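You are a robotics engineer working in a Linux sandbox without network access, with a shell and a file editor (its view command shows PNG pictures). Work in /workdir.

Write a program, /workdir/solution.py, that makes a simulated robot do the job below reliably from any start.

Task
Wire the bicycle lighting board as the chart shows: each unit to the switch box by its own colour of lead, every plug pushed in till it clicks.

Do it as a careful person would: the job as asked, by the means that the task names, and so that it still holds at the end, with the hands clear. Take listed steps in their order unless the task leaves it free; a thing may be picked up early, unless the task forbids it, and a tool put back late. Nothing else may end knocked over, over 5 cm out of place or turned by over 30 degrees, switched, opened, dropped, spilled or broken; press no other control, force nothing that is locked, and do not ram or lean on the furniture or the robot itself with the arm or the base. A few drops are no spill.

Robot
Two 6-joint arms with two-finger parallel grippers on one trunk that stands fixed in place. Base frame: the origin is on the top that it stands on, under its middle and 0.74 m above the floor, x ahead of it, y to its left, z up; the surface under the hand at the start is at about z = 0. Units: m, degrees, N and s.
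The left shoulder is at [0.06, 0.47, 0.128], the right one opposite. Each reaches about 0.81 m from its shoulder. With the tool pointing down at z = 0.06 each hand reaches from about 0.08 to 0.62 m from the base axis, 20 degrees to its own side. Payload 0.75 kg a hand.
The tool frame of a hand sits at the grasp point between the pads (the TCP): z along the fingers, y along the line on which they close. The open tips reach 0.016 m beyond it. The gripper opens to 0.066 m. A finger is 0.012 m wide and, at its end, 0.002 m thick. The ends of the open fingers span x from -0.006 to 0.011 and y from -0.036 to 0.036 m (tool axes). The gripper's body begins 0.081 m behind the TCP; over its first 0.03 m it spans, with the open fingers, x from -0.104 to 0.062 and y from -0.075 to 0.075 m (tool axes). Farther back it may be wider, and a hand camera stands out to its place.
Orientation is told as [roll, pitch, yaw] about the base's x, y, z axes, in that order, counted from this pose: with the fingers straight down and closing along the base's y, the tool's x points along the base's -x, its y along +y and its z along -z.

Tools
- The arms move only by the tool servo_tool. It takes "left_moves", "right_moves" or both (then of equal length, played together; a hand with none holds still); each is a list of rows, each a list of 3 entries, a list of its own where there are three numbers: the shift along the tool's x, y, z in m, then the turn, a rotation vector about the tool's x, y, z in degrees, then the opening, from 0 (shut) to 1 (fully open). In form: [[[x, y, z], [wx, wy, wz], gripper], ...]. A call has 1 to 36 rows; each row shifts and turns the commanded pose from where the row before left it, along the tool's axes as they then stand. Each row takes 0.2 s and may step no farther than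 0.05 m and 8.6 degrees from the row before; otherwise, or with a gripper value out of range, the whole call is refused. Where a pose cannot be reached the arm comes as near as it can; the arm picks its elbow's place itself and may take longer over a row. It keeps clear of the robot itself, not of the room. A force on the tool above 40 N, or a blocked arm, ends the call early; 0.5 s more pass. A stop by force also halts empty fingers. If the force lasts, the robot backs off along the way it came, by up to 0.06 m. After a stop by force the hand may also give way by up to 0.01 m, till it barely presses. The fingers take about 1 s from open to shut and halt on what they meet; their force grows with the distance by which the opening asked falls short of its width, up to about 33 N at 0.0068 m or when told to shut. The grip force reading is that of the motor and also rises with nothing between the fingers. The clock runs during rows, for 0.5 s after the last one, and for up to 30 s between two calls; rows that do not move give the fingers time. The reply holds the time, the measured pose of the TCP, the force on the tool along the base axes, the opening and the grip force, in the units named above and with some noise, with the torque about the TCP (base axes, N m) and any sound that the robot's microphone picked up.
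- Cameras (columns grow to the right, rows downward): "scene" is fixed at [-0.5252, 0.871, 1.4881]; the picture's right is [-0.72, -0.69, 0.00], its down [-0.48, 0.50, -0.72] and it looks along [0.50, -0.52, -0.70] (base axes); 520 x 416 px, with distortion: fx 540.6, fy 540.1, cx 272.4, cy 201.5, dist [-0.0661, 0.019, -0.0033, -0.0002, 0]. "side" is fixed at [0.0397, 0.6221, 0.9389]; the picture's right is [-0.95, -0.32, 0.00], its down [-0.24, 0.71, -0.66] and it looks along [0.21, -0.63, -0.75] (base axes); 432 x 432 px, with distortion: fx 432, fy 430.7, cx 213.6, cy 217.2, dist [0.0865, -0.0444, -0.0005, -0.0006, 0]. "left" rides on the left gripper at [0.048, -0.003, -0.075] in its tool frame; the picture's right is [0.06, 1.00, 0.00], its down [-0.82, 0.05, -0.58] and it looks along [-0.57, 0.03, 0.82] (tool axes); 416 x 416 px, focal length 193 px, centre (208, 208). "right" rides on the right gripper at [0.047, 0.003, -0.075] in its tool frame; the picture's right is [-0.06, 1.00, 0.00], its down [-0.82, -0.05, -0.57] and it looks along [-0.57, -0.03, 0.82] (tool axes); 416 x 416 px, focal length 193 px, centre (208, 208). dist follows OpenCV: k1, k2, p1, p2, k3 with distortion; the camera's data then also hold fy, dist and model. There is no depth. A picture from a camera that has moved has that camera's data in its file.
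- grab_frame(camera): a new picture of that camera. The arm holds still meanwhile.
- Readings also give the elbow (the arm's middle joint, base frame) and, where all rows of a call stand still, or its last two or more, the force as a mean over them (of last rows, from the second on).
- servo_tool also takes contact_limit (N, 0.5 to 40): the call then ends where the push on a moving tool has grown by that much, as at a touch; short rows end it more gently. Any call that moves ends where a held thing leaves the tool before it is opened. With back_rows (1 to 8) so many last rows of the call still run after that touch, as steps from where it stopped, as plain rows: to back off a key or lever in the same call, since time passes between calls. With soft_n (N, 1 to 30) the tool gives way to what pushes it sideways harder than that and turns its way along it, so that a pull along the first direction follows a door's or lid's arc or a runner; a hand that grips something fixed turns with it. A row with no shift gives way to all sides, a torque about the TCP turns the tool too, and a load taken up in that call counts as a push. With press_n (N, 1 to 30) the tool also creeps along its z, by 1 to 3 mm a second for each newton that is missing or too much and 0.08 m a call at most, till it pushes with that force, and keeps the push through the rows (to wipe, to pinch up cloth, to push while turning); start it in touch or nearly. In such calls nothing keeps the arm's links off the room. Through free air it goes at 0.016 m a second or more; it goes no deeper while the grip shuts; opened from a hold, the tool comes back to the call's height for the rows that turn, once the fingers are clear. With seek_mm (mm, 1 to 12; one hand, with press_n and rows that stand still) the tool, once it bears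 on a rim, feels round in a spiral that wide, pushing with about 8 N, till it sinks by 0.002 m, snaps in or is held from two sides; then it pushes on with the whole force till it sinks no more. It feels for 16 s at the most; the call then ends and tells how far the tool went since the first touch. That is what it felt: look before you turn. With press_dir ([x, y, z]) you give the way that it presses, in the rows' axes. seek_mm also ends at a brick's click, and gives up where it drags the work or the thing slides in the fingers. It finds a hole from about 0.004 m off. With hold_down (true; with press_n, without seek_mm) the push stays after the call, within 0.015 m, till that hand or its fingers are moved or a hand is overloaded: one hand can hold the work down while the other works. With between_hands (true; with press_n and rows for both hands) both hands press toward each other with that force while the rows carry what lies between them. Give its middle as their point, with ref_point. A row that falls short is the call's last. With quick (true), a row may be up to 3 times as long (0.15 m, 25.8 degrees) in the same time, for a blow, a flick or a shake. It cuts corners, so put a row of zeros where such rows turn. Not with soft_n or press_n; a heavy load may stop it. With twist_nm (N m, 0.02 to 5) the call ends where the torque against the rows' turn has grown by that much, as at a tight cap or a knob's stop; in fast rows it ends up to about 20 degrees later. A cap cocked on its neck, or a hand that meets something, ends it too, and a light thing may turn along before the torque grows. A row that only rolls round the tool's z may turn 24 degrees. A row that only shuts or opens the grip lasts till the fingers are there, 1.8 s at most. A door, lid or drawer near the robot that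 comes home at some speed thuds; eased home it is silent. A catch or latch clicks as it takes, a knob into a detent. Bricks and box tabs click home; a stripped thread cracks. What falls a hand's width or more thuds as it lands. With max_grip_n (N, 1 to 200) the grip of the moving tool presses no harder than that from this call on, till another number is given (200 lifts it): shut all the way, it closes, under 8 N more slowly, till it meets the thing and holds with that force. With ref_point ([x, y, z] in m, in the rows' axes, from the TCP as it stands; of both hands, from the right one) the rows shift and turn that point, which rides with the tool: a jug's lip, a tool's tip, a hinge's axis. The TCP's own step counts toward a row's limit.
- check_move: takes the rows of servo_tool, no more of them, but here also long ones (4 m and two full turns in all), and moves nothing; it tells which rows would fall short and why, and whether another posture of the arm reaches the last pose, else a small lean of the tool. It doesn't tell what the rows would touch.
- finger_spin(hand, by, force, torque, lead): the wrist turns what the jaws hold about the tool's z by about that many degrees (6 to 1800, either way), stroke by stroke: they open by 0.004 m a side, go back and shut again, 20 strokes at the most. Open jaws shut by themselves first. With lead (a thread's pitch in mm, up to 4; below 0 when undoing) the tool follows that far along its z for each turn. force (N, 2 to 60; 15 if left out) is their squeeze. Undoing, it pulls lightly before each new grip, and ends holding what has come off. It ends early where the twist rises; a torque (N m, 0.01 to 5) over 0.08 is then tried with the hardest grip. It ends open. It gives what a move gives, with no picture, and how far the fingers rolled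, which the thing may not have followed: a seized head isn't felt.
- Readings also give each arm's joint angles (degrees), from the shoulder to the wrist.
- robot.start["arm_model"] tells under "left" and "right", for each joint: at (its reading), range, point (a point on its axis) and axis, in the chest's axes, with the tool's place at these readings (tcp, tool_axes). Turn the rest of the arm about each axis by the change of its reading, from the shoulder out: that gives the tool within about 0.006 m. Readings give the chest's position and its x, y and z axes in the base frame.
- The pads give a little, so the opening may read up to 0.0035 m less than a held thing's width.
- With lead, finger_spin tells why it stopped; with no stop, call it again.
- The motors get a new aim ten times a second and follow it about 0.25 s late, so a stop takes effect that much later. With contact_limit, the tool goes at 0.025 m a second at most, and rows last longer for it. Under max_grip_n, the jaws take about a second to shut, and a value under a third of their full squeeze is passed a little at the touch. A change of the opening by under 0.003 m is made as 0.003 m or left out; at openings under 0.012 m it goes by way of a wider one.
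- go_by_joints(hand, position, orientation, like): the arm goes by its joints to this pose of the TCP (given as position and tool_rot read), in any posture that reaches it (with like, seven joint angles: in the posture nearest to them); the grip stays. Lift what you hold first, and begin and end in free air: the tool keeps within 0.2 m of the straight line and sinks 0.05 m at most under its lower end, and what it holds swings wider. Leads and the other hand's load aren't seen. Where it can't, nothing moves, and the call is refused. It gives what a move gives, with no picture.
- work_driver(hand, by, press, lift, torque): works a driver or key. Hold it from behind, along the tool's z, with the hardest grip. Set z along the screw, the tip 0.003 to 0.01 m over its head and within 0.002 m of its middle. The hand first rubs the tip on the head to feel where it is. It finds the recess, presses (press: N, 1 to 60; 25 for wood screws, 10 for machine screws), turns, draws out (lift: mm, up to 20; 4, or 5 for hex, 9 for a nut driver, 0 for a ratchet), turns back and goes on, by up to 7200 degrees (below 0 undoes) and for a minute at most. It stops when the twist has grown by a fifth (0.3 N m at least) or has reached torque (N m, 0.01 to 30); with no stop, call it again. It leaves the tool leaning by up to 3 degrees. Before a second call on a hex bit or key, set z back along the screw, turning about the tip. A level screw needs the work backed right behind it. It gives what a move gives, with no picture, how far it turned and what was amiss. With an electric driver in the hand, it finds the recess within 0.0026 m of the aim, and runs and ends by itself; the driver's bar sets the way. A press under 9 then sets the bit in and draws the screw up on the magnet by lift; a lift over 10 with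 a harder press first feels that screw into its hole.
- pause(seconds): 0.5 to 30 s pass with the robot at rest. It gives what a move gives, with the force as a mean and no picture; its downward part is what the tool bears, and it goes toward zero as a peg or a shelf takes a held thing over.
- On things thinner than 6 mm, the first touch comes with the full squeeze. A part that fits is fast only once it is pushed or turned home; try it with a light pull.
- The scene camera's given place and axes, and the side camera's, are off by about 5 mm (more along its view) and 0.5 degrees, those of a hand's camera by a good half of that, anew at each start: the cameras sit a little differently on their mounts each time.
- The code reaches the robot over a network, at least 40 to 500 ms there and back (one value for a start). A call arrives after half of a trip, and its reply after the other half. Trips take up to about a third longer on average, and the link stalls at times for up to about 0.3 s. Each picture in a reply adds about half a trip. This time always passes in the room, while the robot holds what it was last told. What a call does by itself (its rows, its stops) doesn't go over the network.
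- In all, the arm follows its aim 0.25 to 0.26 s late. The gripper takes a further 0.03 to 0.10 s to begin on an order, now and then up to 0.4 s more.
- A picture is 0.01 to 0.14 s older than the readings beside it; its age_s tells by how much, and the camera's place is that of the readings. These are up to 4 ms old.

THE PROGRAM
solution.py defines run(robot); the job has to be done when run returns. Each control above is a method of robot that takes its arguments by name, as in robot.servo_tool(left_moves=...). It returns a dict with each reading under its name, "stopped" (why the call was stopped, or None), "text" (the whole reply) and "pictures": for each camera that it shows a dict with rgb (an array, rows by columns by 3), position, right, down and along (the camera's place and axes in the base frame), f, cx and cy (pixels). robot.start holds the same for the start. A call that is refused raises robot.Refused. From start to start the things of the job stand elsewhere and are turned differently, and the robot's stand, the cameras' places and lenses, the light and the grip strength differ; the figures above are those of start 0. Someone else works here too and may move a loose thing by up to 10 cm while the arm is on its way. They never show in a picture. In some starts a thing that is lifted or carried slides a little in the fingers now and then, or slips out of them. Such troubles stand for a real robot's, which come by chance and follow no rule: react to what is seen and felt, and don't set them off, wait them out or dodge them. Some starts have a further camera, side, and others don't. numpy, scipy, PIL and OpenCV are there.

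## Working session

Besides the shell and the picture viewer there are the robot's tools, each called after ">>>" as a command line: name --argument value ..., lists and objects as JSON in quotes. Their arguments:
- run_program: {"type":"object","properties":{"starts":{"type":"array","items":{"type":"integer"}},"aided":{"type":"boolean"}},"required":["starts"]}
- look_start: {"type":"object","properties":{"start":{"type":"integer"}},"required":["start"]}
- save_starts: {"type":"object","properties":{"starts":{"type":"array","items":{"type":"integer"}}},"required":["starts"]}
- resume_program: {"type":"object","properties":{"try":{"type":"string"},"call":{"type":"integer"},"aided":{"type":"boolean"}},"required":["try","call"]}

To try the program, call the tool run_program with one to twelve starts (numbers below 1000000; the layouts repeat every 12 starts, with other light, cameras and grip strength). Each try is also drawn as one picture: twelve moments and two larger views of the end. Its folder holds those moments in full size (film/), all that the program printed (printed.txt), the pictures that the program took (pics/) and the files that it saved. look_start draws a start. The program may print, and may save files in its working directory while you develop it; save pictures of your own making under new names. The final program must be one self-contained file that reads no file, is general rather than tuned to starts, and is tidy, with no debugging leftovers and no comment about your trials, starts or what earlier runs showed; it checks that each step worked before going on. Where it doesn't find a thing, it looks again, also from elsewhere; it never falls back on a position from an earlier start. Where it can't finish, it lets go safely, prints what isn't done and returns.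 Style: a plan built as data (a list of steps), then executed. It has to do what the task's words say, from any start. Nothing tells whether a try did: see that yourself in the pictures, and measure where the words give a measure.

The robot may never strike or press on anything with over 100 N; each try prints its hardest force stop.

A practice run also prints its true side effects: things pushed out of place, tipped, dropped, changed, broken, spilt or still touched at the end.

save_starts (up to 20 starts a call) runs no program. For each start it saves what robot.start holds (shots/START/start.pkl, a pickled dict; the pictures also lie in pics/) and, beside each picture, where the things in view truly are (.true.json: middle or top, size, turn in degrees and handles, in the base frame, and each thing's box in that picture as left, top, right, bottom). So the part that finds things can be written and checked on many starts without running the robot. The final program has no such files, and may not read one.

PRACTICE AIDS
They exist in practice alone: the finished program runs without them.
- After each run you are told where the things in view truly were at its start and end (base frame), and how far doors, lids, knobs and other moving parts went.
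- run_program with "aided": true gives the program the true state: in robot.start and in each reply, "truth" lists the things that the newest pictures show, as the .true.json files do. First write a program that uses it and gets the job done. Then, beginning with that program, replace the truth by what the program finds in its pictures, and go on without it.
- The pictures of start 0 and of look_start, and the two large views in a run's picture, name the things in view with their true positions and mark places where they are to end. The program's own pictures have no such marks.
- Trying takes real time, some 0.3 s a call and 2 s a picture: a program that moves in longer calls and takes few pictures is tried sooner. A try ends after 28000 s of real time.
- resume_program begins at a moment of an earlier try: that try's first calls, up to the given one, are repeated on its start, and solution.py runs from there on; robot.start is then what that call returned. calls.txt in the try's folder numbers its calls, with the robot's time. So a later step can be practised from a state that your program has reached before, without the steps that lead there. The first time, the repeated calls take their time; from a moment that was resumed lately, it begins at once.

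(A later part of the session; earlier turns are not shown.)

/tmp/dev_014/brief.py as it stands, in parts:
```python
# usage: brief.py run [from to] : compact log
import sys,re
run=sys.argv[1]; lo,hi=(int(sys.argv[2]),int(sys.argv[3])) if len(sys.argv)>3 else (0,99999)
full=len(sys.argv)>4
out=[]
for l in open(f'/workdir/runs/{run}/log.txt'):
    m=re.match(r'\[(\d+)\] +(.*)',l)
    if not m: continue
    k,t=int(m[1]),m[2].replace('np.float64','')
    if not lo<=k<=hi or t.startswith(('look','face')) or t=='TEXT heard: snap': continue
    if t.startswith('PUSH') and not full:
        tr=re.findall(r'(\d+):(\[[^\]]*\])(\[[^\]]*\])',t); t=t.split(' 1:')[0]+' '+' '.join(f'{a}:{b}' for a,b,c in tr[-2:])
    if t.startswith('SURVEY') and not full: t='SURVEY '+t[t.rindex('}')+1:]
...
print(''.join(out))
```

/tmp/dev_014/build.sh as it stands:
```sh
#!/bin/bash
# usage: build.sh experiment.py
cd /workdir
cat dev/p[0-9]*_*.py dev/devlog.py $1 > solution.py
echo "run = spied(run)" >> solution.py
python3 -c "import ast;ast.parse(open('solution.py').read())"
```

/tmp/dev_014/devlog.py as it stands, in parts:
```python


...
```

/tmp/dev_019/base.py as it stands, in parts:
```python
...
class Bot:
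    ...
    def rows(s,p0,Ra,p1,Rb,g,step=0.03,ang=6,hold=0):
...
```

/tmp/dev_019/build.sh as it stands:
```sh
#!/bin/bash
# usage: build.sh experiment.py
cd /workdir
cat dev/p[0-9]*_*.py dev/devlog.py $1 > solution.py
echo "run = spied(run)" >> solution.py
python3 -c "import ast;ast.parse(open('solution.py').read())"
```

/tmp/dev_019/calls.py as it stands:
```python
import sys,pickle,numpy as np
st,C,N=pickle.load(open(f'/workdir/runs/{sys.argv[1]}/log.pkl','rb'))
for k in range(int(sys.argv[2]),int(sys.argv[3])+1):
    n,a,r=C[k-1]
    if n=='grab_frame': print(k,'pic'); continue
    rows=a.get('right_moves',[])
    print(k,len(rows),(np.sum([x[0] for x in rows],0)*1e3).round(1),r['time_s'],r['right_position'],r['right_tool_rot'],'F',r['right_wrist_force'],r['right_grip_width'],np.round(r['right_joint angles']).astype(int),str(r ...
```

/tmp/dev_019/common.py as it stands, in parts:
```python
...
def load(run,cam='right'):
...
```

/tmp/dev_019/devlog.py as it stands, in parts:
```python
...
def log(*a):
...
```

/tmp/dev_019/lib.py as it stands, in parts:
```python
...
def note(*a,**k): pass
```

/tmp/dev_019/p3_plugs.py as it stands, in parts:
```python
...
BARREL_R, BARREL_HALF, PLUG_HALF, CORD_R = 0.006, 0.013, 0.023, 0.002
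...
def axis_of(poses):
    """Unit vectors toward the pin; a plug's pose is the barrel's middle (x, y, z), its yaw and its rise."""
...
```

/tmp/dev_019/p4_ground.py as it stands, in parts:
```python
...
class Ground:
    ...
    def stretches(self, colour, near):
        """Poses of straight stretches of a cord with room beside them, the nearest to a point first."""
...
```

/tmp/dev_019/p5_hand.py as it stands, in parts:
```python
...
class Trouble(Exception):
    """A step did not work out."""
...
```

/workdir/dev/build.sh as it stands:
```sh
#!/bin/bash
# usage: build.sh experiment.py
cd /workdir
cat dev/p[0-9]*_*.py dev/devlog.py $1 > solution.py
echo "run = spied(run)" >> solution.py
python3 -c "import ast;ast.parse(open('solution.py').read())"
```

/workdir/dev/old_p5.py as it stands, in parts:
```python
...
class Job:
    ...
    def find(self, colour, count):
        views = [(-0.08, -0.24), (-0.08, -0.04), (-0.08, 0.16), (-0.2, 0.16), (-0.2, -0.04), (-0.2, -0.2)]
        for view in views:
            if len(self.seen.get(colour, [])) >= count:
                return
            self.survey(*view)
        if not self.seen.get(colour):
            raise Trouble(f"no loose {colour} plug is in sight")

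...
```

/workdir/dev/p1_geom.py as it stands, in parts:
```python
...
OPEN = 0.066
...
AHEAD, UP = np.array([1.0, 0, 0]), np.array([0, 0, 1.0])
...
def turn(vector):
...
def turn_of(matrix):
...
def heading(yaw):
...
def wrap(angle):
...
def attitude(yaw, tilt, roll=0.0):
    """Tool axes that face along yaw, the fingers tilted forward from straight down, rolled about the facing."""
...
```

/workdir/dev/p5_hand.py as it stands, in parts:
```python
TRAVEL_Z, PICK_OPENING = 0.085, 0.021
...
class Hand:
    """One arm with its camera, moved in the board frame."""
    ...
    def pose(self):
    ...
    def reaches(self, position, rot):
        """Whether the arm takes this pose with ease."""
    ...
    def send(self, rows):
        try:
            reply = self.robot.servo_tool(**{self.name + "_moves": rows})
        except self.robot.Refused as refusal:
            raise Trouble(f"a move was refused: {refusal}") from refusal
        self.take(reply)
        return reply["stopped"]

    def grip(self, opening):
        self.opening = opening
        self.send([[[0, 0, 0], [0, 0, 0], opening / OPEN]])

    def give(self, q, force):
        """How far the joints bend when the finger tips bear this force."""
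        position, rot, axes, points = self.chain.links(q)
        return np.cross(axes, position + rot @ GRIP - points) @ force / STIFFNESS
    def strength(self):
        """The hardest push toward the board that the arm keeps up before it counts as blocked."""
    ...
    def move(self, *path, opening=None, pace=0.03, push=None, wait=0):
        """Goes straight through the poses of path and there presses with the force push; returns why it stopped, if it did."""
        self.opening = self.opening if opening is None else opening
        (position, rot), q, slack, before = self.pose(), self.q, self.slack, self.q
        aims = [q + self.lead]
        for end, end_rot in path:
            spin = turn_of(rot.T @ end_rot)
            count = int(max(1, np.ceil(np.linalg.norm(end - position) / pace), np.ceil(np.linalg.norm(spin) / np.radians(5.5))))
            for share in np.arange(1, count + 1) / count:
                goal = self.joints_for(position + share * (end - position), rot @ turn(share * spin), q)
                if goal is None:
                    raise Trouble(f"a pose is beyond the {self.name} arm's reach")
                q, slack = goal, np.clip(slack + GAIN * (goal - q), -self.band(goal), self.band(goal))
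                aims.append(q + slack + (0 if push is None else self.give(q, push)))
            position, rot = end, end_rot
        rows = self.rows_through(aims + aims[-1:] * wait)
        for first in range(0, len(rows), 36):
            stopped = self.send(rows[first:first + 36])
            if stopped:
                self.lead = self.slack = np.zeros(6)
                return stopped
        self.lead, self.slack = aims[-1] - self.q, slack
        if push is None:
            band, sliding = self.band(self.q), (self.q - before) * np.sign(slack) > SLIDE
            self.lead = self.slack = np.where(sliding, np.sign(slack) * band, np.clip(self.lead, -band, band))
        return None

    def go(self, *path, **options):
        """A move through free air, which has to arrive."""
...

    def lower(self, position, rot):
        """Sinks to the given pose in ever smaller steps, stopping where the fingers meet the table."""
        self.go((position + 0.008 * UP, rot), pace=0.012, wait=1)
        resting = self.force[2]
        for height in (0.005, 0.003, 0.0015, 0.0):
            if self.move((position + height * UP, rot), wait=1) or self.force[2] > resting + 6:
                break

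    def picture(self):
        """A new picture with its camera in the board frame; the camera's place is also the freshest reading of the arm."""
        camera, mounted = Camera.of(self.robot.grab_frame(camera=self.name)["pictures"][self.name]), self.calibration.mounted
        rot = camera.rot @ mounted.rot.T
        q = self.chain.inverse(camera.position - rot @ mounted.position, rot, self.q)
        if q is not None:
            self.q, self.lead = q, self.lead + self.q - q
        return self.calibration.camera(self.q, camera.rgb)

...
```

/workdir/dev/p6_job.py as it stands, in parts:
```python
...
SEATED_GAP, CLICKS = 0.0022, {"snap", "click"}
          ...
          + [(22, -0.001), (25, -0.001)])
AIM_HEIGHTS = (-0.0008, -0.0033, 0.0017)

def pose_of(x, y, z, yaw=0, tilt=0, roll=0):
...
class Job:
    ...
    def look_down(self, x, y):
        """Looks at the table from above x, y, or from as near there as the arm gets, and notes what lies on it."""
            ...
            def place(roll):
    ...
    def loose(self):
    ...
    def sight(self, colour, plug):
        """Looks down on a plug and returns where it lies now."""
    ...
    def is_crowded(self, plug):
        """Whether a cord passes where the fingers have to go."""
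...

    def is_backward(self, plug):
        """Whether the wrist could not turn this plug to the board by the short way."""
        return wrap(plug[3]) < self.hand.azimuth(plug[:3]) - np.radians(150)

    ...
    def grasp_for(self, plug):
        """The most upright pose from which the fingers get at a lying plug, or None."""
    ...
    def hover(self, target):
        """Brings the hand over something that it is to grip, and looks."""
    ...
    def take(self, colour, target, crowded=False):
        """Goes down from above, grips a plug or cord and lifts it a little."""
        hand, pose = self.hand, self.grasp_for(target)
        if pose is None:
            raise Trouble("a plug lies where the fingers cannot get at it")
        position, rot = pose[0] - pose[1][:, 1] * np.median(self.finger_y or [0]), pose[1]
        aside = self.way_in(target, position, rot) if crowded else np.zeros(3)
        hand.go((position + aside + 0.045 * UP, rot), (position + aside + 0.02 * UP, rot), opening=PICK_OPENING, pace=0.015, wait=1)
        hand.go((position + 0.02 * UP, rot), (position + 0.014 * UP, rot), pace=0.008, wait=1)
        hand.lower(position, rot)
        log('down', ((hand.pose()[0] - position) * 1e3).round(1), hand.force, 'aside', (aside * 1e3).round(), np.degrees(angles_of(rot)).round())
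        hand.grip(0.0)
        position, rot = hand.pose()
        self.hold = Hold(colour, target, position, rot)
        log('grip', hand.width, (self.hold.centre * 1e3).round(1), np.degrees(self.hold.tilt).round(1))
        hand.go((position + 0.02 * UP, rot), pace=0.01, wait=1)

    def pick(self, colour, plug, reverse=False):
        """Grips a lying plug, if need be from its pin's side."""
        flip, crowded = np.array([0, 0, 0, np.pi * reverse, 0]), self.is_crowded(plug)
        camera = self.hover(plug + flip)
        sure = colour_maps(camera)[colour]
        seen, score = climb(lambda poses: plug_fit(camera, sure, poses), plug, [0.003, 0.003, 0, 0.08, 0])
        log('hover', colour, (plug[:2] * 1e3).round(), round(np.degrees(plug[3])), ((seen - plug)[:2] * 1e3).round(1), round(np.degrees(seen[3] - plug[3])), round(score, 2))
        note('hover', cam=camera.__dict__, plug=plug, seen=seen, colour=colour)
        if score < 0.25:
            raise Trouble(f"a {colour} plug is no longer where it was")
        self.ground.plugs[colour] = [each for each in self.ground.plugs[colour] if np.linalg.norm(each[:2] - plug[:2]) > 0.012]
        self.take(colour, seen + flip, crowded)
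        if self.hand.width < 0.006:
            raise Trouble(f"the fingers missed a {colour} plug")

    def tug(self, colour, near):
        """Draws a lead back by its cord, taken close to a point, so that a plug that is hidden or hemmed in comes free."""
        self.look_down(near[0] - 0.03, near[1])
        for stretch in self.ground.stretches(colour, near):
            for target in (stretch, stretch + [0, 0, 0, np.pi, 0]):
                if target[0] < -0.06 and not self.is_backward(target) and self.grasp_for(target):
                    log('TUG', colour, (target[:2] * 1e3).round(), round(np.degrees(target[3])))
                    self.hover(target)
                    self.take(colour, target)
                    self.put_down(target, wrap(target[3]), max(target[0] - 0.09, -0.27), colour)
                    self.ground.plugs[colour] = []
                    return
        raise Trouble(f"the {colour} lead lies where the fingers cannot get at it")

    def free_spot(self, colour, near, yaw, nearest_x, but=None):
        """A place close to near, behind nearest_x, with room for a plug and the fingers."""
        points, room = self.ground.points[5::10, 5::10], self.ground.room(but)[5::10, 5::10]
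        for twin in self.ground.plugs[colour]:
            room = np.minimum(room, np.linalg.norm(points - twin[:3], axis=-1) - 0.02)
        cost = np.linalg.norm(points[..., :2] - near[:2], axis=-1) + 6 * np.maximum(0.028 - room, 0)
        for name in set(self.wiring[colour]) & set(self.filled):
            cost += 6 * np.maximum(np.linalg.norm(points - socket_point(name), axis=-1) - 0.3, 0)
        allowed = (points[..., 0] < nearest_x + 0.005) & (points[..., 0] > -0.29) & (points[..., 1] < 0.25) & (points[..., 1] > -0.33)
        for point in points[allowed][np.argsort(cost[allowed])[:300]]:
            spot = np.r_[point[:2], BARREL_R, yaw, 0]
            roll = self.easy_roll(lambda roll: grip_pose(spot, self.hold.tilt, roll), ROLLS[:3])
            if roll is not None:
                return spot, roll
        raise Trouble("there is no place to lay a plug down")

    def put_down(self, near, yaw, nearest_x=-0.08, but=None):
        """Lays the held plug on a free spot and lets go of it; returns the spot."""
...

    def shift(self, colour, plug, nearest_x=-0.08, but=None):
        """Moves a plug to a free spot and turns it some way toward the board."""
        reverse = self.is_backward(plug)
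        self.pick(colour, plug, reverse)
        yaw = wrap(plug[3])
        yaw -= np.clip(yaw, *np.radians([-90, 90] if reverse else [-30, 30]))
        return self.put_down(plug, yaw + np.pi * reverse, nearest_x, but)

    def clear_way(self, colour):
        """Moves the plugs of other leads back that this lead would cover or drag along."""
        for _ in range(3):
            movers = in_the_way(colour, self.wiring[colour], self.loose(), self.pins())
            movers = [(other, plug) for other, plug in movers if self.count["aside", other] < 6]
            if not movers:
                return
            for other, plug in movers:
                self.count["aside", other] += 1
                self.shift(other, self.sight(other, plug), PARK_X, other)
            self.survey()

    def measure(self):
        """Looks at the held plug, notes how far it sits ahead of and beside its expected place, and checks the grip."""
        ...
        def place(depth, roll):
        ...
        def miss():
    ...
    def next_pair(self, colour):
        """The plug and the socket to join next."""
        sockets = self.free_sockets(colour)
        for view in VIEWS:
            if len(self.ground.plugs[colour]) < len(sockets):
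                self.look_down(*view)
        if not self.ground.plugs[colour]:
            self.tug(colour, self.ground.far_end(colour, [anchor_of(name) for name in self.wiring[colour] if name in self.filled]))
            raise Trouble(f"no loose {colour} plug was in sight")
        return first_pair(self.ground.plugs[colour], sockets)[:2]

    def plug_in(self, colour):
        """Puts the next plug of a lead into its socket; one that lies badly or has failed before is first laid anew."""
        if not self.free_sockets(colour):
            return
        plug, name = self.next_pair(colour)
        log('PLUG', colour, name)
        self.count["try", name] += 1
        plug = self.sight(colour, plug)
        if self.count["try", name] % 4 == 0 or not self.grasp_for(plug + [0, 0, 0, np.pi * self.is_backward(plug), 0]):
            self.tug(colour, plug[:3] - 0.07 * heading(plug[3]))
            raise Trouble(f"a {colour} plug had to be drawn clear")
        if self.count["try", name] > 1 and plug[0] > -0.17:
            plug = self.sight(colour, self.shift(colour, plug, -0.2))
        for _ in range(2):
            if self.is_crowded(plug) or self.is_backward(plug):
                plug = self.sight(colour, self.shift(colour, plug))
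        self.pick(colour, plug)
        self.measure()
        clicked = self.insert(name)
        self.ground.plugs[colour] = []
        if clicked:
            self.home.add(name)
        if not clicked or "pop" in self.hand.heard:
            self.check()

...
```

View /workdir/dev/a.png

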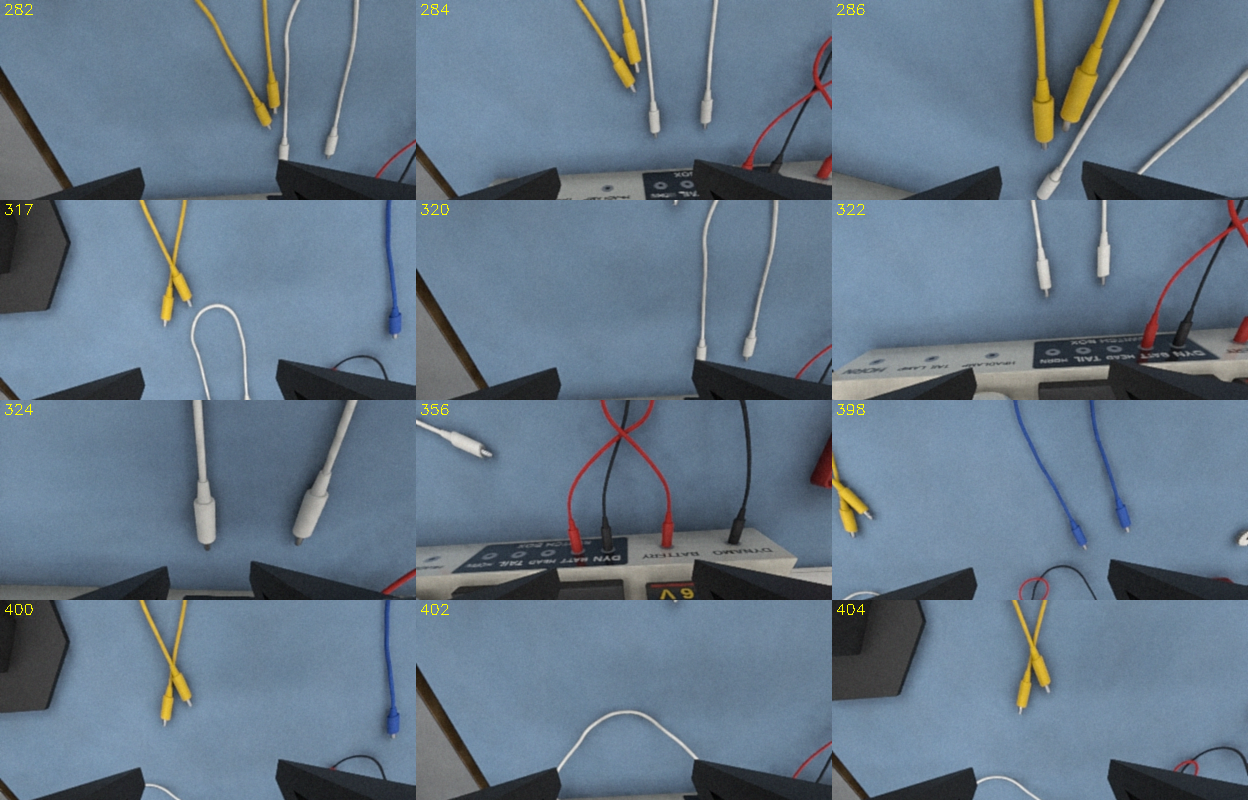

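```bash
cd /workdir/dev; python3 - <<'E'
s=open('p5_hand.py').read()
s=s.replace('''        self.take(reply)
        return reply["stopped"]

    def grip(self, opening):
        self.opening = opening
        self.send([[[0, 0, 0], [0, 0, 0], opening / OPEN]])
''','''        self.take(reply)
        if reply["stopped"]:
            self.lead = self.slack = np.zeros(6)
        return reply["stopped"]

    def grip(self, opening):
        self.opening, rows = opening, [[[0, 0, 0], [0, 0, 0], opening / OPEN]]
        if self.send(rows):
            self.send(rows)
''')
s=s.replace('''            if stopped:
                self.lead = self.slack = np.zeros(6)
                return stopped
''','''            if stopped:
                return stopped
''')
old=s[s.index("    def lower(self"):s.index("    def picture(self")]
new='''    def lower(self, position, rot):
        """Sinks to the given pose in ever smaller steps and eases off at a touch; returns how far above it the hand stays."""
        self.go((position + 0.008 * UP, rot), pace=0.012, wait=1)
        resting = self.force[2]
        for height in (0.005, 0.003, 0.0015, 0.0):
            if self.move((position + height * UP, rot), wait=1):
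                break
            if self.force[2] > resting + 6:
                self.move((self.pose()[0] + 0.0008 * UP, rot), wait=1)
                break
        return self.pose()[0][2] - position[2]

'''
s=s.replace(old,new)
open('p5_hand.py','w').write(s)

s=open('p6_job.py').read()
s=s.replace('''        hand.lower(position, rot)
        log('down',''','''        if hand.lower(position, rot) > 0.007:
            raise Trouble("a finger came down on something")
        log('down',''')
s=s.replace('''    def is_backward(self, plug):''','''    def is_hemmed_in(self, target):
        """Whether a finger would come down on another plug."""
        others = [plug for plugs in self.loose().values() for plug in plugs if np.linalg.norm(plug[:2] - target[:2]) > 0.008]
        points = [plug[:3] + along * axis_of(plug) for plug in others for along in np.linspace(-PLUG_HALF, BARREL_HALF, 10)]
        along, across, _ = ((np.reshape(points, (-1, 3)) - target[:3]) @ turn(target[3] * UP)).T
        return ((abs(along + 0.004) < 0.011) & (abs(across) < PICK_OPENING / 2 + 0.005)).any()

    def is_backward(self, plug):''')
old=s[s.index("    def tug(self"):s.index("    def free_spot")]
new='''    def tug(self, colour, near, nearest_x=-0.15):
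        """Moves a lead by its cord, taken close to a point, so that a plug that is hidden or hemmed in comes free."""
        self.look_down(near[0] - 0.03, near[1])
        for stretch in self.ground.stretches(colour, near):
            for target in (stretch, stretch + HALF_TURN):
                if not self.is_backward(target) and not self.is_hemmed_in(target) and self.grasp_for(target):
                    log('TUG', colour, (target[:2] * 1e3).round(), round(np.degrees(target[3])))
                    self.hover(target)
                    self.take(colour, target)
                    self.put_down(target, wrap(target[3]), min(max(target[0] - 0.07, -0.27), nearest_x))
                    self.ground.plugs[colour] = []
                    raise Trouble(f"the {colour} lead had to be drawn clear")

'''
s=s.replace(old,new)
old=s[s.index("    def shift(self"):s.index("    def clear_way")]
new='''    def shift(self, colour, plug, nearest_x=-0.08, but=None):
        """Moves a plug to a free spot and turns it some way toward the board."""
        reverse = self.is_backward(plug)
        if self.is_hemmed_in(plug) or not self.grasp_for(plug + reverse * HALF_TURN):
            self.tug(colour, plug[:3] - 0.05 * heading(plug[3]))
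        self.pick(colour, plug, reverse)
        yaw = wrap(plug[3])
        yaw -= np.clip(yaw, *np.radians([-90, 90] if reverse else [-30, 30]))
        return self.put_down(plug, yaw + np.pi * reverse, nearest_x, but)

'''
s=s.replace(old,new)
s=s.replace("flip, crowded = np.array([0, 0, 0, np.pi * reverse, 0]), self.is_crowded(plug)","flip, crowded = reverse * HALF_TURN, self.is_crowded(plug)")
s=s.replace('''AIM_HEIGHTS = (''','''HALF_TURN = np.array([0, 0, 0, np.pi, 0])
AIM_HEIGHTS = (''')
s=s.replace('''            raise Trouble(f"no loose {colour} plug was in sight")''','''            raise Trouble(f"no loose {colour} plug is in sight")''')
old=s[s.index('        if self.count["try", name] % 4 == 0'):s.index("        self.pick(colour, plug)\n        self.measure()")]
new='''        if self.count["try", name] % 4 == 0:
            self.tug(colour, plug[:3] - 0.05 * heading(plug[3]))
        if self.count["try", name] > 1 and plug[0] > -0.17:
            plug = self.sight(colour, self.shift(colour, plug, -0.2))
        for _ in range(2):
            if self.is_crowded(plug) or self.is_backward(plug) or not self.grasp_for(plug):
                plug = self.sight(colour, self.shift(colour, plug))
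'''
s=s.replace(old,new)
s=s.replace('''        position, rot = hand.pose()
        hand.move((position - 0.001 * AHEAD, rot), push=np.zeros(3), wait=1)
''','''        if hand.heard & CLICKS and not stopped:
            hand.move(place(miss()[0] + 0.001), push=np.array([min(force, hand.strength() - 2), 0, lift]), wait=3)
            log('bottom', (miss() * 1e3).round(1), hand.force)
        hand.move(hand.pose(), push=np.zeros(3), wait=1)
''')
open('p6_job.py','w').write(s)
E
cat > e30.py <<'E'


# practice only: the harness opens the fingers during some carries, to exercise the recovery
_send = Hand.send
_state = {}
def _dropping_send(self, rows):
    if 'rng' not in _state:
        _state['rng'] = np.random.default_rng(int(self.robot.start['pictures']['right']['rgb'].sum()) % 100000); _state['left'] = 3
    rng = _state['rng']
    if self.opening == 0 and self.width > 0.008 and len(rows) > 6 and _state['left'] and rng.random() < 0.22:
        _state['left'] -= 1
        cut = int(rng.integers(2, len(rows) + 1))
        _send(self, rows[:cut])
        log('TROUBLE injected drop at', (self.pose()[0] * 1e3).round())
        _send(self, [[[0, 0, 0], [0, 0, 0], 0.3]] * 2)
        _send(self, [[[0, 0, 0], [0, 0, 0], 0.0]])
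        self.lead = self.slack = np.zeros(6)
        return 'the held thing left the tool'
    return _send(self, rows)
Hand.send = _dropping_send
E
bash build.sh dev/e30.py
```

```text
(no output)
```

>>> run_program --starts '[110,111,112,113]' --aided true

```text
start 110: the program ran to its end; ended at 1707 s after 1138 calls; force stops 0; side effects: none; picture: runs/023_start110/film.png
truly, at the start (base frame, m): blue lead middle [0.218, 0.015, 0.003]; blue plug middle [0.311, 0.061, 0.006], turned 98.0 degrees; blue plug middle [0.32, -0.002, 0.006], turned 98.0 degrees; black lead middle [0.195, -0.099, 0.003]; black plug middle [0.287, -0.048, 0.006], turned 101.0 degrees; black plug middle [0.299, -0.111, 0.006], turned 101.0 degrees; white lead middle [0.237, -0.214, 0.003]; white plug middle [0.332, -0.17, 0.006], turned 97.0 degrees; white plug middle [0.34, -0.233, 0.006], turned 97.0 degrees; yellow lead middle [0.179, -0.318, 0.003]; yellow plug middle [0.265, -0.259, 0.006], turned 107.0 degrees; yellow plug middle [0.284, -0.321, 0.006], turned 106.0 degrees; red lead middle [0.257, -0.331, 0.004]; red plug middle [0.35, -0.283, 0.006], turned 100.0 degrees; red plug middle [0.361, -0.347, 0.006], turned 100.0 degrees; bell leaflet middle [0.572, 0.37, 0.133], turned -90.0 degrees
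truly, at the end (base frame, m): blue lead middle [0.262, -0.281, 0.017]; blue plug middle [0.192, -0.409, 0.006], turned -138.0 degrees; blue plug middle [0.4, -0.191, 0.045], turned 90.0 degrees; black lead middle [0.308, -0.009, 0.024]; black plug middle [0.4, 0.06, 0.045], turned 90.0 degrees; black plug middle [0.4, -0.083, 0.045], turned 90.0 degrees; white lead middle [0.321, -0.336, 0.023]; white plug middle [0.4, -0.227, 0.045], turned 90.0 degrees; white plug middle [0.4, -0.445, 0.045], turned 90.0 degrees; yellow lead middle [0.338, -0.249, 0.06]; yellow plug middle [0.4, -0.3, 0.045], turned -90.0 degrees; yellow plug middle [0.4, -0.155, 0.045], turned 91.0 degrees; red lead middle [0.319, -0.062, 0.026]; red plug middle [0.4, -0.119, 0.045], turned 90.0 degrees; red plug middle [0.4, -0.015, 0.045], turned 90.0 degrees; bell leaflet middle [0.572, 0.37, 0.133], turned -90.0 degrees
Not done: no plug is home in TAIL LAMP (the hand fell short of its goal).

start 111: the program ran to its end; ended at 1116 s after 733 calls; force stops 0; side effects: none; picture: runs/023_start111/film.png
truly, at the start (base frame, m): blue lead middle [0.167, 0.05, 0.003]; blue plug middle [0.27, 0.037, 0.006], turned 65.0 degrees; blue plug middle [0.243, -0.021, 0.006], turned 65.0 degrees; black lead middle [0.268, -0.105, 0.003]; black plug middle [0.362, -0.061, 0.006], turned 97.0 degrees; black plug middle [0.37, -0.124, 0.006], turned 97.0 degrees; white lead middle [0.231, -0.206, 0.003]; white plug middle [0.324, -0.159, 0.006], turned 99.0 degrees; white plug middle [0.334, -0.222, 0.006], turned 99.0 degrees; yellow lead middle [0.193, -0.29, 0.003]; yellow plug middle [0.292, -0.256, 0.006], turned 91.0 degrees; yellow plug middle [0.293, -0.32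, 0.006], turned 91.0 degrees; red lead middle [0.265, -0.331, 0.004]; red plug middle [0.364, -0.296, 0.006], turned 93.0 degrees; red plug middle [0.364, -0.36, 0.006], turned 94.0 degrees; bell leaflet middle [0.572, 0.37, 0.133], turned -90.0 degrees
truly, at the end (base frame, m): blue lead middle [0.329, -0.299, 0.023]; blue plug middle [0.4, -0.375, 0.045], turned 90.0 degrees; blue plug middle [0.4, -0.191, 0.045], turned 90.0 degrees; black lead middle [0.309, -0.004, 0.024]; black plug middle [0.4, 0.06, 0.045], turned 90.0 degrees; black plug middle [0.4, -0.083, 0.045], turned 90.0 degrees; white lead middle [0.332, -0.342, 0.023]; white plug middle [0.4, -0.445, 0.045], turned 90.0 degrees; white plug middle [0.4, -0.227, 0.045], turned 90.0 degrees; yellow lead middle [0.309, -0.225, 0.022]; yellow plug middle [0.4, -0.155, 0.045], turned 90.0 degrees; yellow plug middle [0.4, -0.3, 0.045], turned 90.0 degrees; red lead middle [0.32, -0.06, 0.026]; red plug middle [0.4, -0.119, 0.045], turned 90.0 degrees; red plug middle [0.4, -0.015, 0.045], turned 90.0 degrees; bell leaflet middle [0.572, 0.37, 0.133], turned -90.0 degrees

start 112: the program ran to its end; ended at 1050 s after 718 calls; force stops 0; side effects: none; picture: runs/023_start112/film.png
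truly, at the start (base frame, m): blue lead middle [0.23, 0.017, 0.003]; blue plug middle [0.312, 0.083, 0.006], turned 111.0 degrees; blue plug middle [0.334, 0.023, 0.006], turned 111.0 degrees; black lead middle [0.182, -0.098, 0.003]; black plug middle [0.276, -0.052, 0.006], turned 98.0 degrees; black plug middle [0.285, -0.116, 0.006], turned 97.0 degrees; white lead middle [0.263, -0.162, 0.003]; white plug middle [0.367, -0.147, 0.006], turned 80.0 degrees; white plug middle [0.356, -0.21, 0.006], turned 80.0 degrees; yellow lead middle [0.177, -0.3, 0.003]; yellow plug middle [0.27, -0.255, 0.006], turned 98.0 degrees; yellow plug middle [0.279, -0.318, 0.006], turned 98.0 degrees; red lead middle [0.258, -0.385, 0.003]; red plug middle [0.359, -0.359, 0.006], turned 87.0 degrees; red plug middle [0.355, -0.423, 0.006], turned 87.0 degrees; bell leaflet middle [0.572, 0.37, 0.133], turned -90.0 degrees
truly, at the end (base frame, m): blue lead middle [0.327, -0.3, 0.024]; blue plug middle [0.4, -0.375, 0.045], turned 90.0 degrees; blue plug middle [0.4, -0.191, 0.044], turned 90.0 degrees; black lead middle [0.308, -0.009, 0.023]; black plug middle [0.4, 0.06, 0.045], turned 90.0 degrees; black plug middle [0.4, -0.083, 0.045], turned 90.0 degrees; white lead middle [0.331, -0.342, 0.023]; white plug middle [0.4, -0.445, 0.045], turned 90.0 degrees; white plug middle [0.4, -0.227, 0.045], turned 90.0 degrees; yellow lead middle [0.309, -0.225, 0.021]; yellow plug middle [0.4, -0.155, 0.045], turned 90.0 degrees; yellow plug middle [0.4, -0.3, 0.045], turned 90.0 degrees; red lead middle [0.326, -0.045, 0.026]; red plug middle [0.4, -0.119, 0.045], turned 90.0 degrees; red plug middle [0.4, -0.015, 0.045], turned 90.0 degrees; bell leaflet middle [0.572, 0.37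, 0.133], turned -90.0 degrees

start 113: the program ran to its end; ended at 907 s after 608 calls; force stops 0; side effects: none; picture: runs/023_start113/film.png
truly, at the start (base frame, m): blue lead middle [0.204, 0.059, 0.003]; blue plug middle [0.306, 0.041, 0.006], turned 62.0 degrees; blue plug middle [0.276, -0.016, 0.006], turned 62.0 degrees; black lead middle [0.261, -0.098, 0.003]; black plug middle [0.345, -0.036, 0.006], turned 108.0 degrees; black plug middle [0.365, -0.097, 0.006], turned 109.0 degrees; white lead middle [0.19, -0.172, 0.003]; white plug middle [0.292, -0.149, 0.006], turned 86.0 degrees; white plug middle [0.285, -0.212, 0.006], turned 83.0 degrees; yellow lead middle [0.183, -0.287, 0.003]; yellow plug middle [0.279, -0.247, 0.006], turned 95.0 degrees; yellow plug middle [0.284, -0.31, 0.006], turned 95.0 degrees; red lead middle [0.262, -0.431, 0.003]; red plug middle [0.366, -0.424, 0.006], turned 76.0 degrees; red plug middle [0.351, -0.486, 0.006], turned 76.0 degrees; bell leaflet middle [0.572, 0.37, 0.133], turned -90.0 degrees
truly, at the end (base frame, m): blue lead middle [0.331, -0.298, 0.022]; blue plug middle [0.4, -0.375, 0.045], turned 90.0 degrees; blue plug middle [0.4, -0.191, 0.045], turned 90.0 degrees; black lead middle [0.308, -0.009, 0.023]; black plug middle [0.4, 0.06, 0.044], turned 90.0 degrees; black plug middle [0.4, -0.083, 0.045], turned 90.0 degrees; white lead middle [0.355, -0.35, 0.027]; white plug middle [0.4, -0.445, 0.045], turned 88.0 degrees; white plug middle [0.4, -0.227, 0.045], turned 90.0 degrees; yellow lead middle [0.309, -0.225, 0.022]; yellow plug middle [0.4, -0.155, 0.045], turned 90.0 degrees; yellow plug middle [0.4, -0.3, 0.044], turned 90.0 degrees; red lead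 middle [0.32, -0.059, 0.026]; red plug middle [0.4, -0.119, 0.044], turned 90.0 degrees; red plug middle [0.4, -0.015, 0.045], turned 90.0 degrees; bell leaflet middle [0.572, 0.37, 0.133], turned -90.0 degrees
```

```bash
cd /workdir/dev; python3 summ.py '023_*'
```

```text
023_start110 blarewhyeblu snaps 9 17 13 15 19 15 17 15 19 15 | hand max x 6.2 rise 5.0 min score 0.29
     180 TROUBLE injected drop at [-123.   37.   87.]
     182 TROUBLE the held thing left the tool
     581 TROUBLE injected drop at [ -54. -219.   55.]
     583 TROUBLE the held thing left the tool
     622 TROUBLE the hand fell short of its goal
     637 TROUBLE the hand fell short of its goal
     663 TUG blue [-217. -195.] 38
     672 TROUBLE a finger came down on something
     687 TROUBLE the hand fell short of its goal
     702 TROUBLE the hand fell short of its goal
     727 TROUBLE the hand fell short of its goal
     743 TUG blue [-223. -200.] 36
     752 TROUBLE a finger came down on something
     767 TROUBLE the hand fell short of its goal
     792 TROUBLE the hand fell short of its goal
     817 TROUBLE the hand fell short of its goal
     833 TUG blue [-218. -196.] 38
     842 TROUBLE a finger came down on something
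     857 TROUBLE the hand fell short of its goal
     872 TROUBLE the hand fell short of its goal
     887 TROUBLE the hand fell short of its goal
     903 TUG blue [-240. -216.] 59
     912 TROUBLE a finger came down on something
     927 TROUBLE the hand fell short of its goal
     942 TROUBLE the hand fell short of its goal
     957 TROUBLE the hand fell short of its goal
     973 TUG blue [-211. -190.] 45
     982 TROUBLE a finger came down on something
     997 TROUBLE the hand fell short of its goal
     1012 TROUBLE the hand fell short of its goal
     1027 TROUBLE the hand fell short of its goal
     1043 TUG blue [-239. -216.] 57
     1052 TROUBLE a finger came down on something
     1067 TROUBLE the hand fell short of its goal
     1082 TROUBLE the hand fell short of its goal
     1097 TROUBLE the hand fell short of its goal
     1113 TUG blue [-224. -200.] 37
     1122 TROUBLE a finger came down on something
     1137 TROUBLE the hand fell short of its goal
    PRINTED Not done: no plug is home in TAIL LAMP (the hand fell short of its goal).
023_start111 blareyebluwh snaps 10 19/15 17 19 19 17 15 17 19 17 17 | hand max x 1.5 rise 5.4 min score 0.33
     66 TROUBLE injected drop at [-244.  137.   57.]
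     68 TROUBLE the held thing left the tool
     173 TROUBLE injected drop at [-121.   74.   86.]
     174 heard: thud
     175 TROUBLE the held thing left the tool
     302 TROUBLE injected drop at [-220.   48.   57.]
     304 TROUBLE the held thing left the tool
023_start112 blareyebluwh snaps 10 19 17 15 17 19 19 17 19 19 17 | hand max x 1.9 rise 5.3 min score 0.25
     254 TROUBLE injected drop at [-143. -186.  126.]
     255 heard: thud
     256 TROUBLE the held thing left the tool
     284 TROUBLE injected drop at [-207. -127.   48.]
     286 TROUBLE the held thing left the tool
     315 TROUBLE injected drop at [-175. -137.   56.]
     317 TROUBLE the held thing left the tool
     335 TUG red [-184.  -53.] -78
     354 TROUBLE the red lead had to be drawn clear
023_start113 blareyebluwh snaps 10 17 19 17 17 19 17 19 17 17 15 | hand max x 2.5 rise 6.7 min score 0.20
     54 TROUBLE a blue plug is no longer where it was
     196 TROUBLE injected drop at [-241.    6.   57.]
     198 TROUBLE the held thing left the tool
     552 TROUBLE injected drop at [-228. -179.  193.]
     554 TROUBLE the held thing left the tool
```

```bash
cd /workdir/dev; python3 brief.py 023_start110 555 675 full | grep -v "crowd \[0, 0\]\|in hand\|approach\|PUSH\|carried" | cut -c1-200; python3 calls.py 023_start110 620 622 | cut -c1-250;python3 calls.py 023_start110 664 672 | cut -c1-250; python3 - <<'E'
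import pickle
st,C,N=pickle.load(open(f'/workdir/runs/023_start110/log.pkl','rb'))
print(C[621][2]['text'][:900])
E
python3 pics.py 023_start110 3 1 0,0,416,260 597-603 619-622 661-666
```

```text
562 PLUG blue TAIL LAMP
566 hover blue [-215. 182.] 104 [-0. -0.1] 1 0.54
574 down [0.9 0. 2. ] [0.7 -1.8 10.1] aside [0. 0. 0.] [104. 20. 0.]
575 grip 0.0107 [-1.2 -0. 15.3] 20.4
581 TROUBLE injected drop at [-54. -219. 55.]
583 TROUBLE the held thing left the tool
597 SURVEY {'blue': [(-73, -242, 43)]} []
597 ORDER ['blue']
597 PLUG blue TAIL LAMP
601 hover blue [-73. -241.] 41 [0.6 -0.9] 4 0.43
609 down [0.4 0.1 1.9] [-3.8 0. 3.9] aside [0. 0. 0.] [45. 20. -10.]
610 grip 0.0108 [-2.8 -0. 16.3] 19.8
611 put down blue [-205. -235.] 11
622 TROUBLE the hand fell short of its goal
634 SURVEY {'blue': [(-222, -253, -49)]} []
634 ORDER ['blue']
634 PLUG blue TAIL LAMP
637 TROUBLE the hand fell short of its goal
649 SURVEY {} []
649 ORDER ['blue']
659 PLUG blue TAIL LAMP
663 TUG blue [-217. -195.] 38
672 TROUBLE a finger came down on something
620 7 [-71.5  -8.7 -96.9] 908.5 [0.2258, -0.3853, 0.1954] [3.2, -4.0, -1.0] F [-2.8, -1.0, -3.6] 0.066 [ 26 -37   0 128   1  83  27] None
621 pic
622 14 [ 55.7 -40.3 128.4] 911.8 [0.1931, -0.4002, 0.1017] [1.7, -14.1, -42.6] F [0.0, 0.1, 4.1] 0.04 [ 46 -40   0 150 -15  69  94] None
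664 19 [ 23.5  49.6 134.6] 979.4 [0.1699, -0.3433, 0.0551] [-18.5, -17.5, 41.8] F [-0.1, -0.6, 3.1] 0.04 [ 79 -30   0 158 -31  55  59] None
665 pic
666 4 [ 8.3 -9.3 23.9] 980.9 [0.1793, -0.3543, 0.0411] [-18.5, -18.3, 41.7] F [-0.2, 0.4, 3.0] 0.0211 [ 75 -30   0 161 -34  50  59] None
667 3 [ 5.2  2.3 12. ] 981.8 [0.179, -0.3547, 0.0398] [-18.5, -18.3, 41.8] F [-0.7, 1.6, 3.8] 0.0211 [ 75 -30   0 161 -34  50  59] None
668 3 [ 6.2  3.6 16.3] 982.7 [0.179, -0.3548, 0.0397] [-18.5, -18.3, 41.8] F [-0.7, 0.0, 3.7] 0.0211 [ 75 -30   0 161 -34  50  59] None
669 2 [ 7.1  4.3 18.9] 983.6 [0.179, -0.355, 0.0396] [-18.5, -18.3, 41.8] F [-0.8, 0.9, 3.1] 0.0211 [ 75 -30   0 161 -34  49  59] None
670 2 [ 7.6  4.9 20.5] 984.5 [0.1789, -0.3551, 0.0395] [-18.6, -18.3, 41.8] F [-0.6, -0.2, 2.7] 0.0211 [ 75 -30   0 161 -34  49  59] None
671 2 [ 7.9  5.3 21.8] 985.4 [0.1789, -0.3552, 0.0394] [-18.6, -18.2, 41.8] F [-1.5, 0.3, 2.5] 0.0211 [ 75 -30   0 161 -34  49  59] None
672 2 [ 8.2  5.8 23.1] 986.3 [0.1791, -0.3553, 0.0392] [-18.6, -18.2, 41.8] F [-0.6, -0.8, 2.8] 0.0211 [ 75 -30   0 161 -34  49  59] None
time_s: 911.8
left_position: [0.3967, 0.4706, 0.2876]
left_tool_rot: [-0.1, 1.0, 0.0]
left_wrist_force: [1.0, 0.0, 0.4]
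left_ft_torque: [0.03, 0.0, 0.01]
left_grip_width: 0.066
left_grasp_force: 0.0
left_joint angles: [-0.2, -2.6, 0.0, 81.7, 0.1, 102.0, -0.2]
left_elbow: [0.106, 0.4701, 0.43]
right_position: [0.1931, -0.4002, 0.1017]
right_tool_rot: [1.7, -14.1, -42.6]
right_wrist_force: [0.0, 0.1, 4.1]
right_ft_torque: [-0.08, 0.19, -0.1]
right_grip_width: 0.04
right_grasp_force: 0.1
right_joint angles: [46.5, -40.0, 0.0, 149.6, -15.0, 69.1, 94.1]
right_elbow: [-0.0409, -0.577, 0.3959]
right hand out of reach, approached as far as the arm can: row 10 (row 10: the arm would meet the robot's body; short by 0.01 m and 5.0 degrees)
right joints allow a turn about the tool's z of: [80.0, -270.0]
chest position: [-0.0, -0.0001, 0.1281]
chest axes: [[1.0, 0.0, 0.0], [0.0, 1.0, 0.0], [0.0, 0.0,
```

View /workdir/dev/a.png

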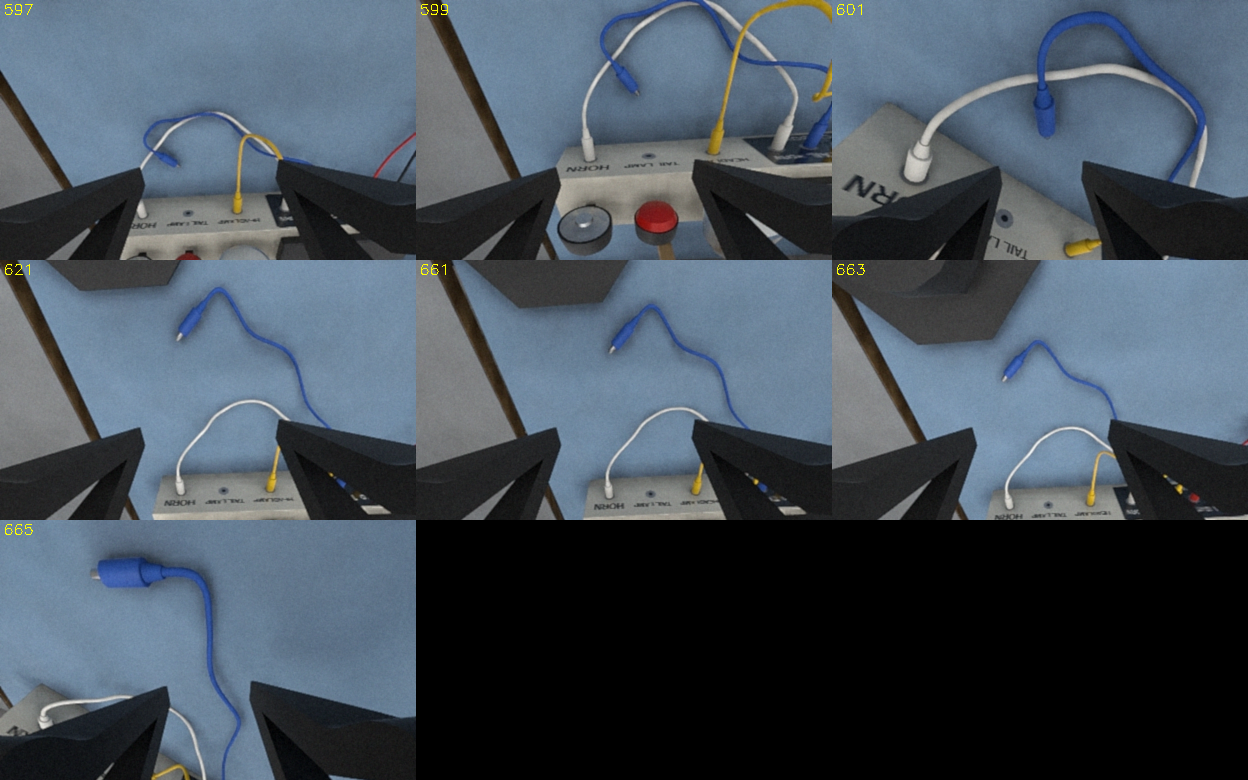

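```bash
cd /workdir/dev; cat > e22.py <<'E'


def run(robot):
    hand = Hand(robot, "right")
    hand.move(pose_of(0.28, -0.3, 0.2, 0, 10), wait=2)
    rng = np.random.default_rng(1)
    p0, r0 = hand.pose()
    n = 0
    while n < 500:
        az, r = np.radians(rng.uniform(-10, 100)), rng.uniform(0.1, 0.26)
        p = hand.chain.points[0] * [1, 1, 0] + r * heading(az) + rng.choice([0.02, 0.02, 0.06, 0.1]) * UP
        yaw = az + np.radians(rng.uniform(-165, 165))
        tilt, roll = np.radians(rng.choice([0, 10, 20, 20, 20, 27, 35])), np.radians(rng.choice([0, 0, 0, 10, -10, 20, -20]))
        rot = attitude(yaw, tilt, roll)
        if not hand.reaches(p, rot):
            continue
        n += 1
        far = hand.chain.points[0] * [1, 1, 0] + 0.32 * heading(az) + 0.1 * UP
        poses = [(p0, r0), (far, attitude(az, 0)), (far, attitude((az + yaw) / 2, tilt / 2)), (far, rot), (p, rot)]
        rows = [[(a.T @ (q - o)).tolist(), np.degrees(turn_of(a.T @ b)).tolist(), 0.32] for (o, a), (q, b) in zip(poses, poses[1:])]
        text = robot.r.check_move(right_moves=rows)['text']
        note('check', p=p, rot=rot, text=text)
E
bash build.sh dev/e22.py
```

```text
(no output)
```

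>>> run_program --starts '[24]' --aided true

```text
start 24: the program ran to its end; ended at 103 s after 501 calls; force stops 0; side effects: none; picture: runs/024_start24/film.png
truly, at the start (base frame, m): blue lead middle [0.184, 0.035, 0.004]; blue plug middle [0.279, 0.079, 0.006], turned 98.0 degrees; blue plug middle [0.286, 0.015, 0.006], turned 98.0 degrees; black lead middle [0.263, 0.034, 0.003]; black plug middle [0.367, 0.021, 0.006], turned 65.0 degrees; black plug middle [0.34, -0.037, 0.006], turned 65.0 degrees; white lead middle [0.237, -0.114, 0.003]; white plug middle [0.338, -0.141, 0.006], turned 57.0 degrees; white plug middle [0.303, -0.195, 0.006], turned 57.0 degrees; yellow lead middle [0.202, -0.274, 0.003]; yellow plug middle [0.305, -0.254, 0.006], turned 83.0 degrees; yellow plug middle [0.297, -0.318, 0.006], turned 83.0 degrees; red lead middle [0.261, -0.452, 0.003]; red plug middle [0.359, -0.419, 0.006], turned 91.0 degrees; red plug middle [0.36, -0.483, 0.006], turned 91.0 degrees; bell leaflet middle [0.572, 0.37, 0.133], turned -90.0 degrees
truly, at the end (base frame, m): blue lead middle [0.184, 0.035, 0.004]; blue plug middle [0.279, 0.079, 0.006], turned 98.0 degrees; blue plug middle [0.286, 0.015, 0.006], turned 98.0 degrees; black lead middle [0.263, 0.034, 0.003]; black plug middle [0.367, 0.021, 0.006], turned 65.0 degrees; black plug middle [0.34, -0.037, 0.006], turned 65.0 degrees; white lead middle [0.237, -0.114, 0.003]; white plug middle [0.338, -0.141, 0.006], turned 57.0 degrees; white plug middle [0.303, -0.195, 0.006], turned 57.0 degrees; yellow lead middle [0.202, -0.274, 0.003]; yellow plug middle [0.305, -0.254, 0.006], turned 83.0 degrees; yellow plug middle [0.297, -0.318, 0.006],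 turned 83.0 degrees; red lead middle [0.261, -0.452, 0.003]; red plug middle [0.359, -0.419, 0.006], turned 91.0 degrees; red plug middle [0.36, -0.483, 0.006], turned 91.0 degrees; bell leaflet middle [0.572, 0.37, 0.133], turned -90.0 degrees
```

```bash
cd /workdir/dev; python3 - <<'E'
import pickle,re,collections
st,C,N=pickle.load(open(f'/workdir/runs/024_start24/log.pkl','rb'))
c=collections.Counter(re.sub(r'[\d.]+(?= m| deg)','#',d['text'])[:260] for k,kind,d in N)
for t,n in c.most_common(8): print(n,repr(t))
E
```

```text
373 'every row is in reach'
72 "right hand would fall short: row 4 (row 4: the arm would meet the robot's body; short by # m and # degrees; no clear posture reaches the last pose from here)"
1 "right hand would fall short: row 4 (row 4: the arm would meet the robot's body; short by # m and # degrees; no clear posture reaches the last pose from here; it does with the tool turned by [-12.0, 9.0, -3.0] degrees about the base axes)"
1 "right hand would fall short: row 4 (row 4: the arm would meet the robot's body; short by # m and # degrees; no clear posture reaches the last pose from here; it does with the tool turned by [-10.0, -11.0, 0.0] degrees about the base axes)"
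1 "right hand would fall short: row 4 (row 4: the arm would meet the robot's body; short by # m and # degrees; no clear posture reaches the last pose from here; it does with the tool turned by [-9.0, 12.0, -3.0] degrees about the base axes)"
1 "right hand would fall short: row 4 (row 4: the arm would meet the robot's body; short by # m and # degrees; no clear posture reaches the last pose from here; it does with the tool turned by [-18.0, 24.0, 0.0] degrees about the base axes)"
1 "right hand would fall short: row 4 (row 4: the arm would meet the robot's body; short by # m and # degrees; no clear posture reaches the last pose from here; it does with the tool turned by [-11.0, 26.0, 10.0] degrees about the base axes)"
1 "right hand would fall short: row 4 (row 4: the arm would meet the robot's body; short by # m and # degrees; no clear posture reaches the last pose from here; it does with the tool turned by [-11.0, 9.0, -5.0] degrees about the base axes)"
```

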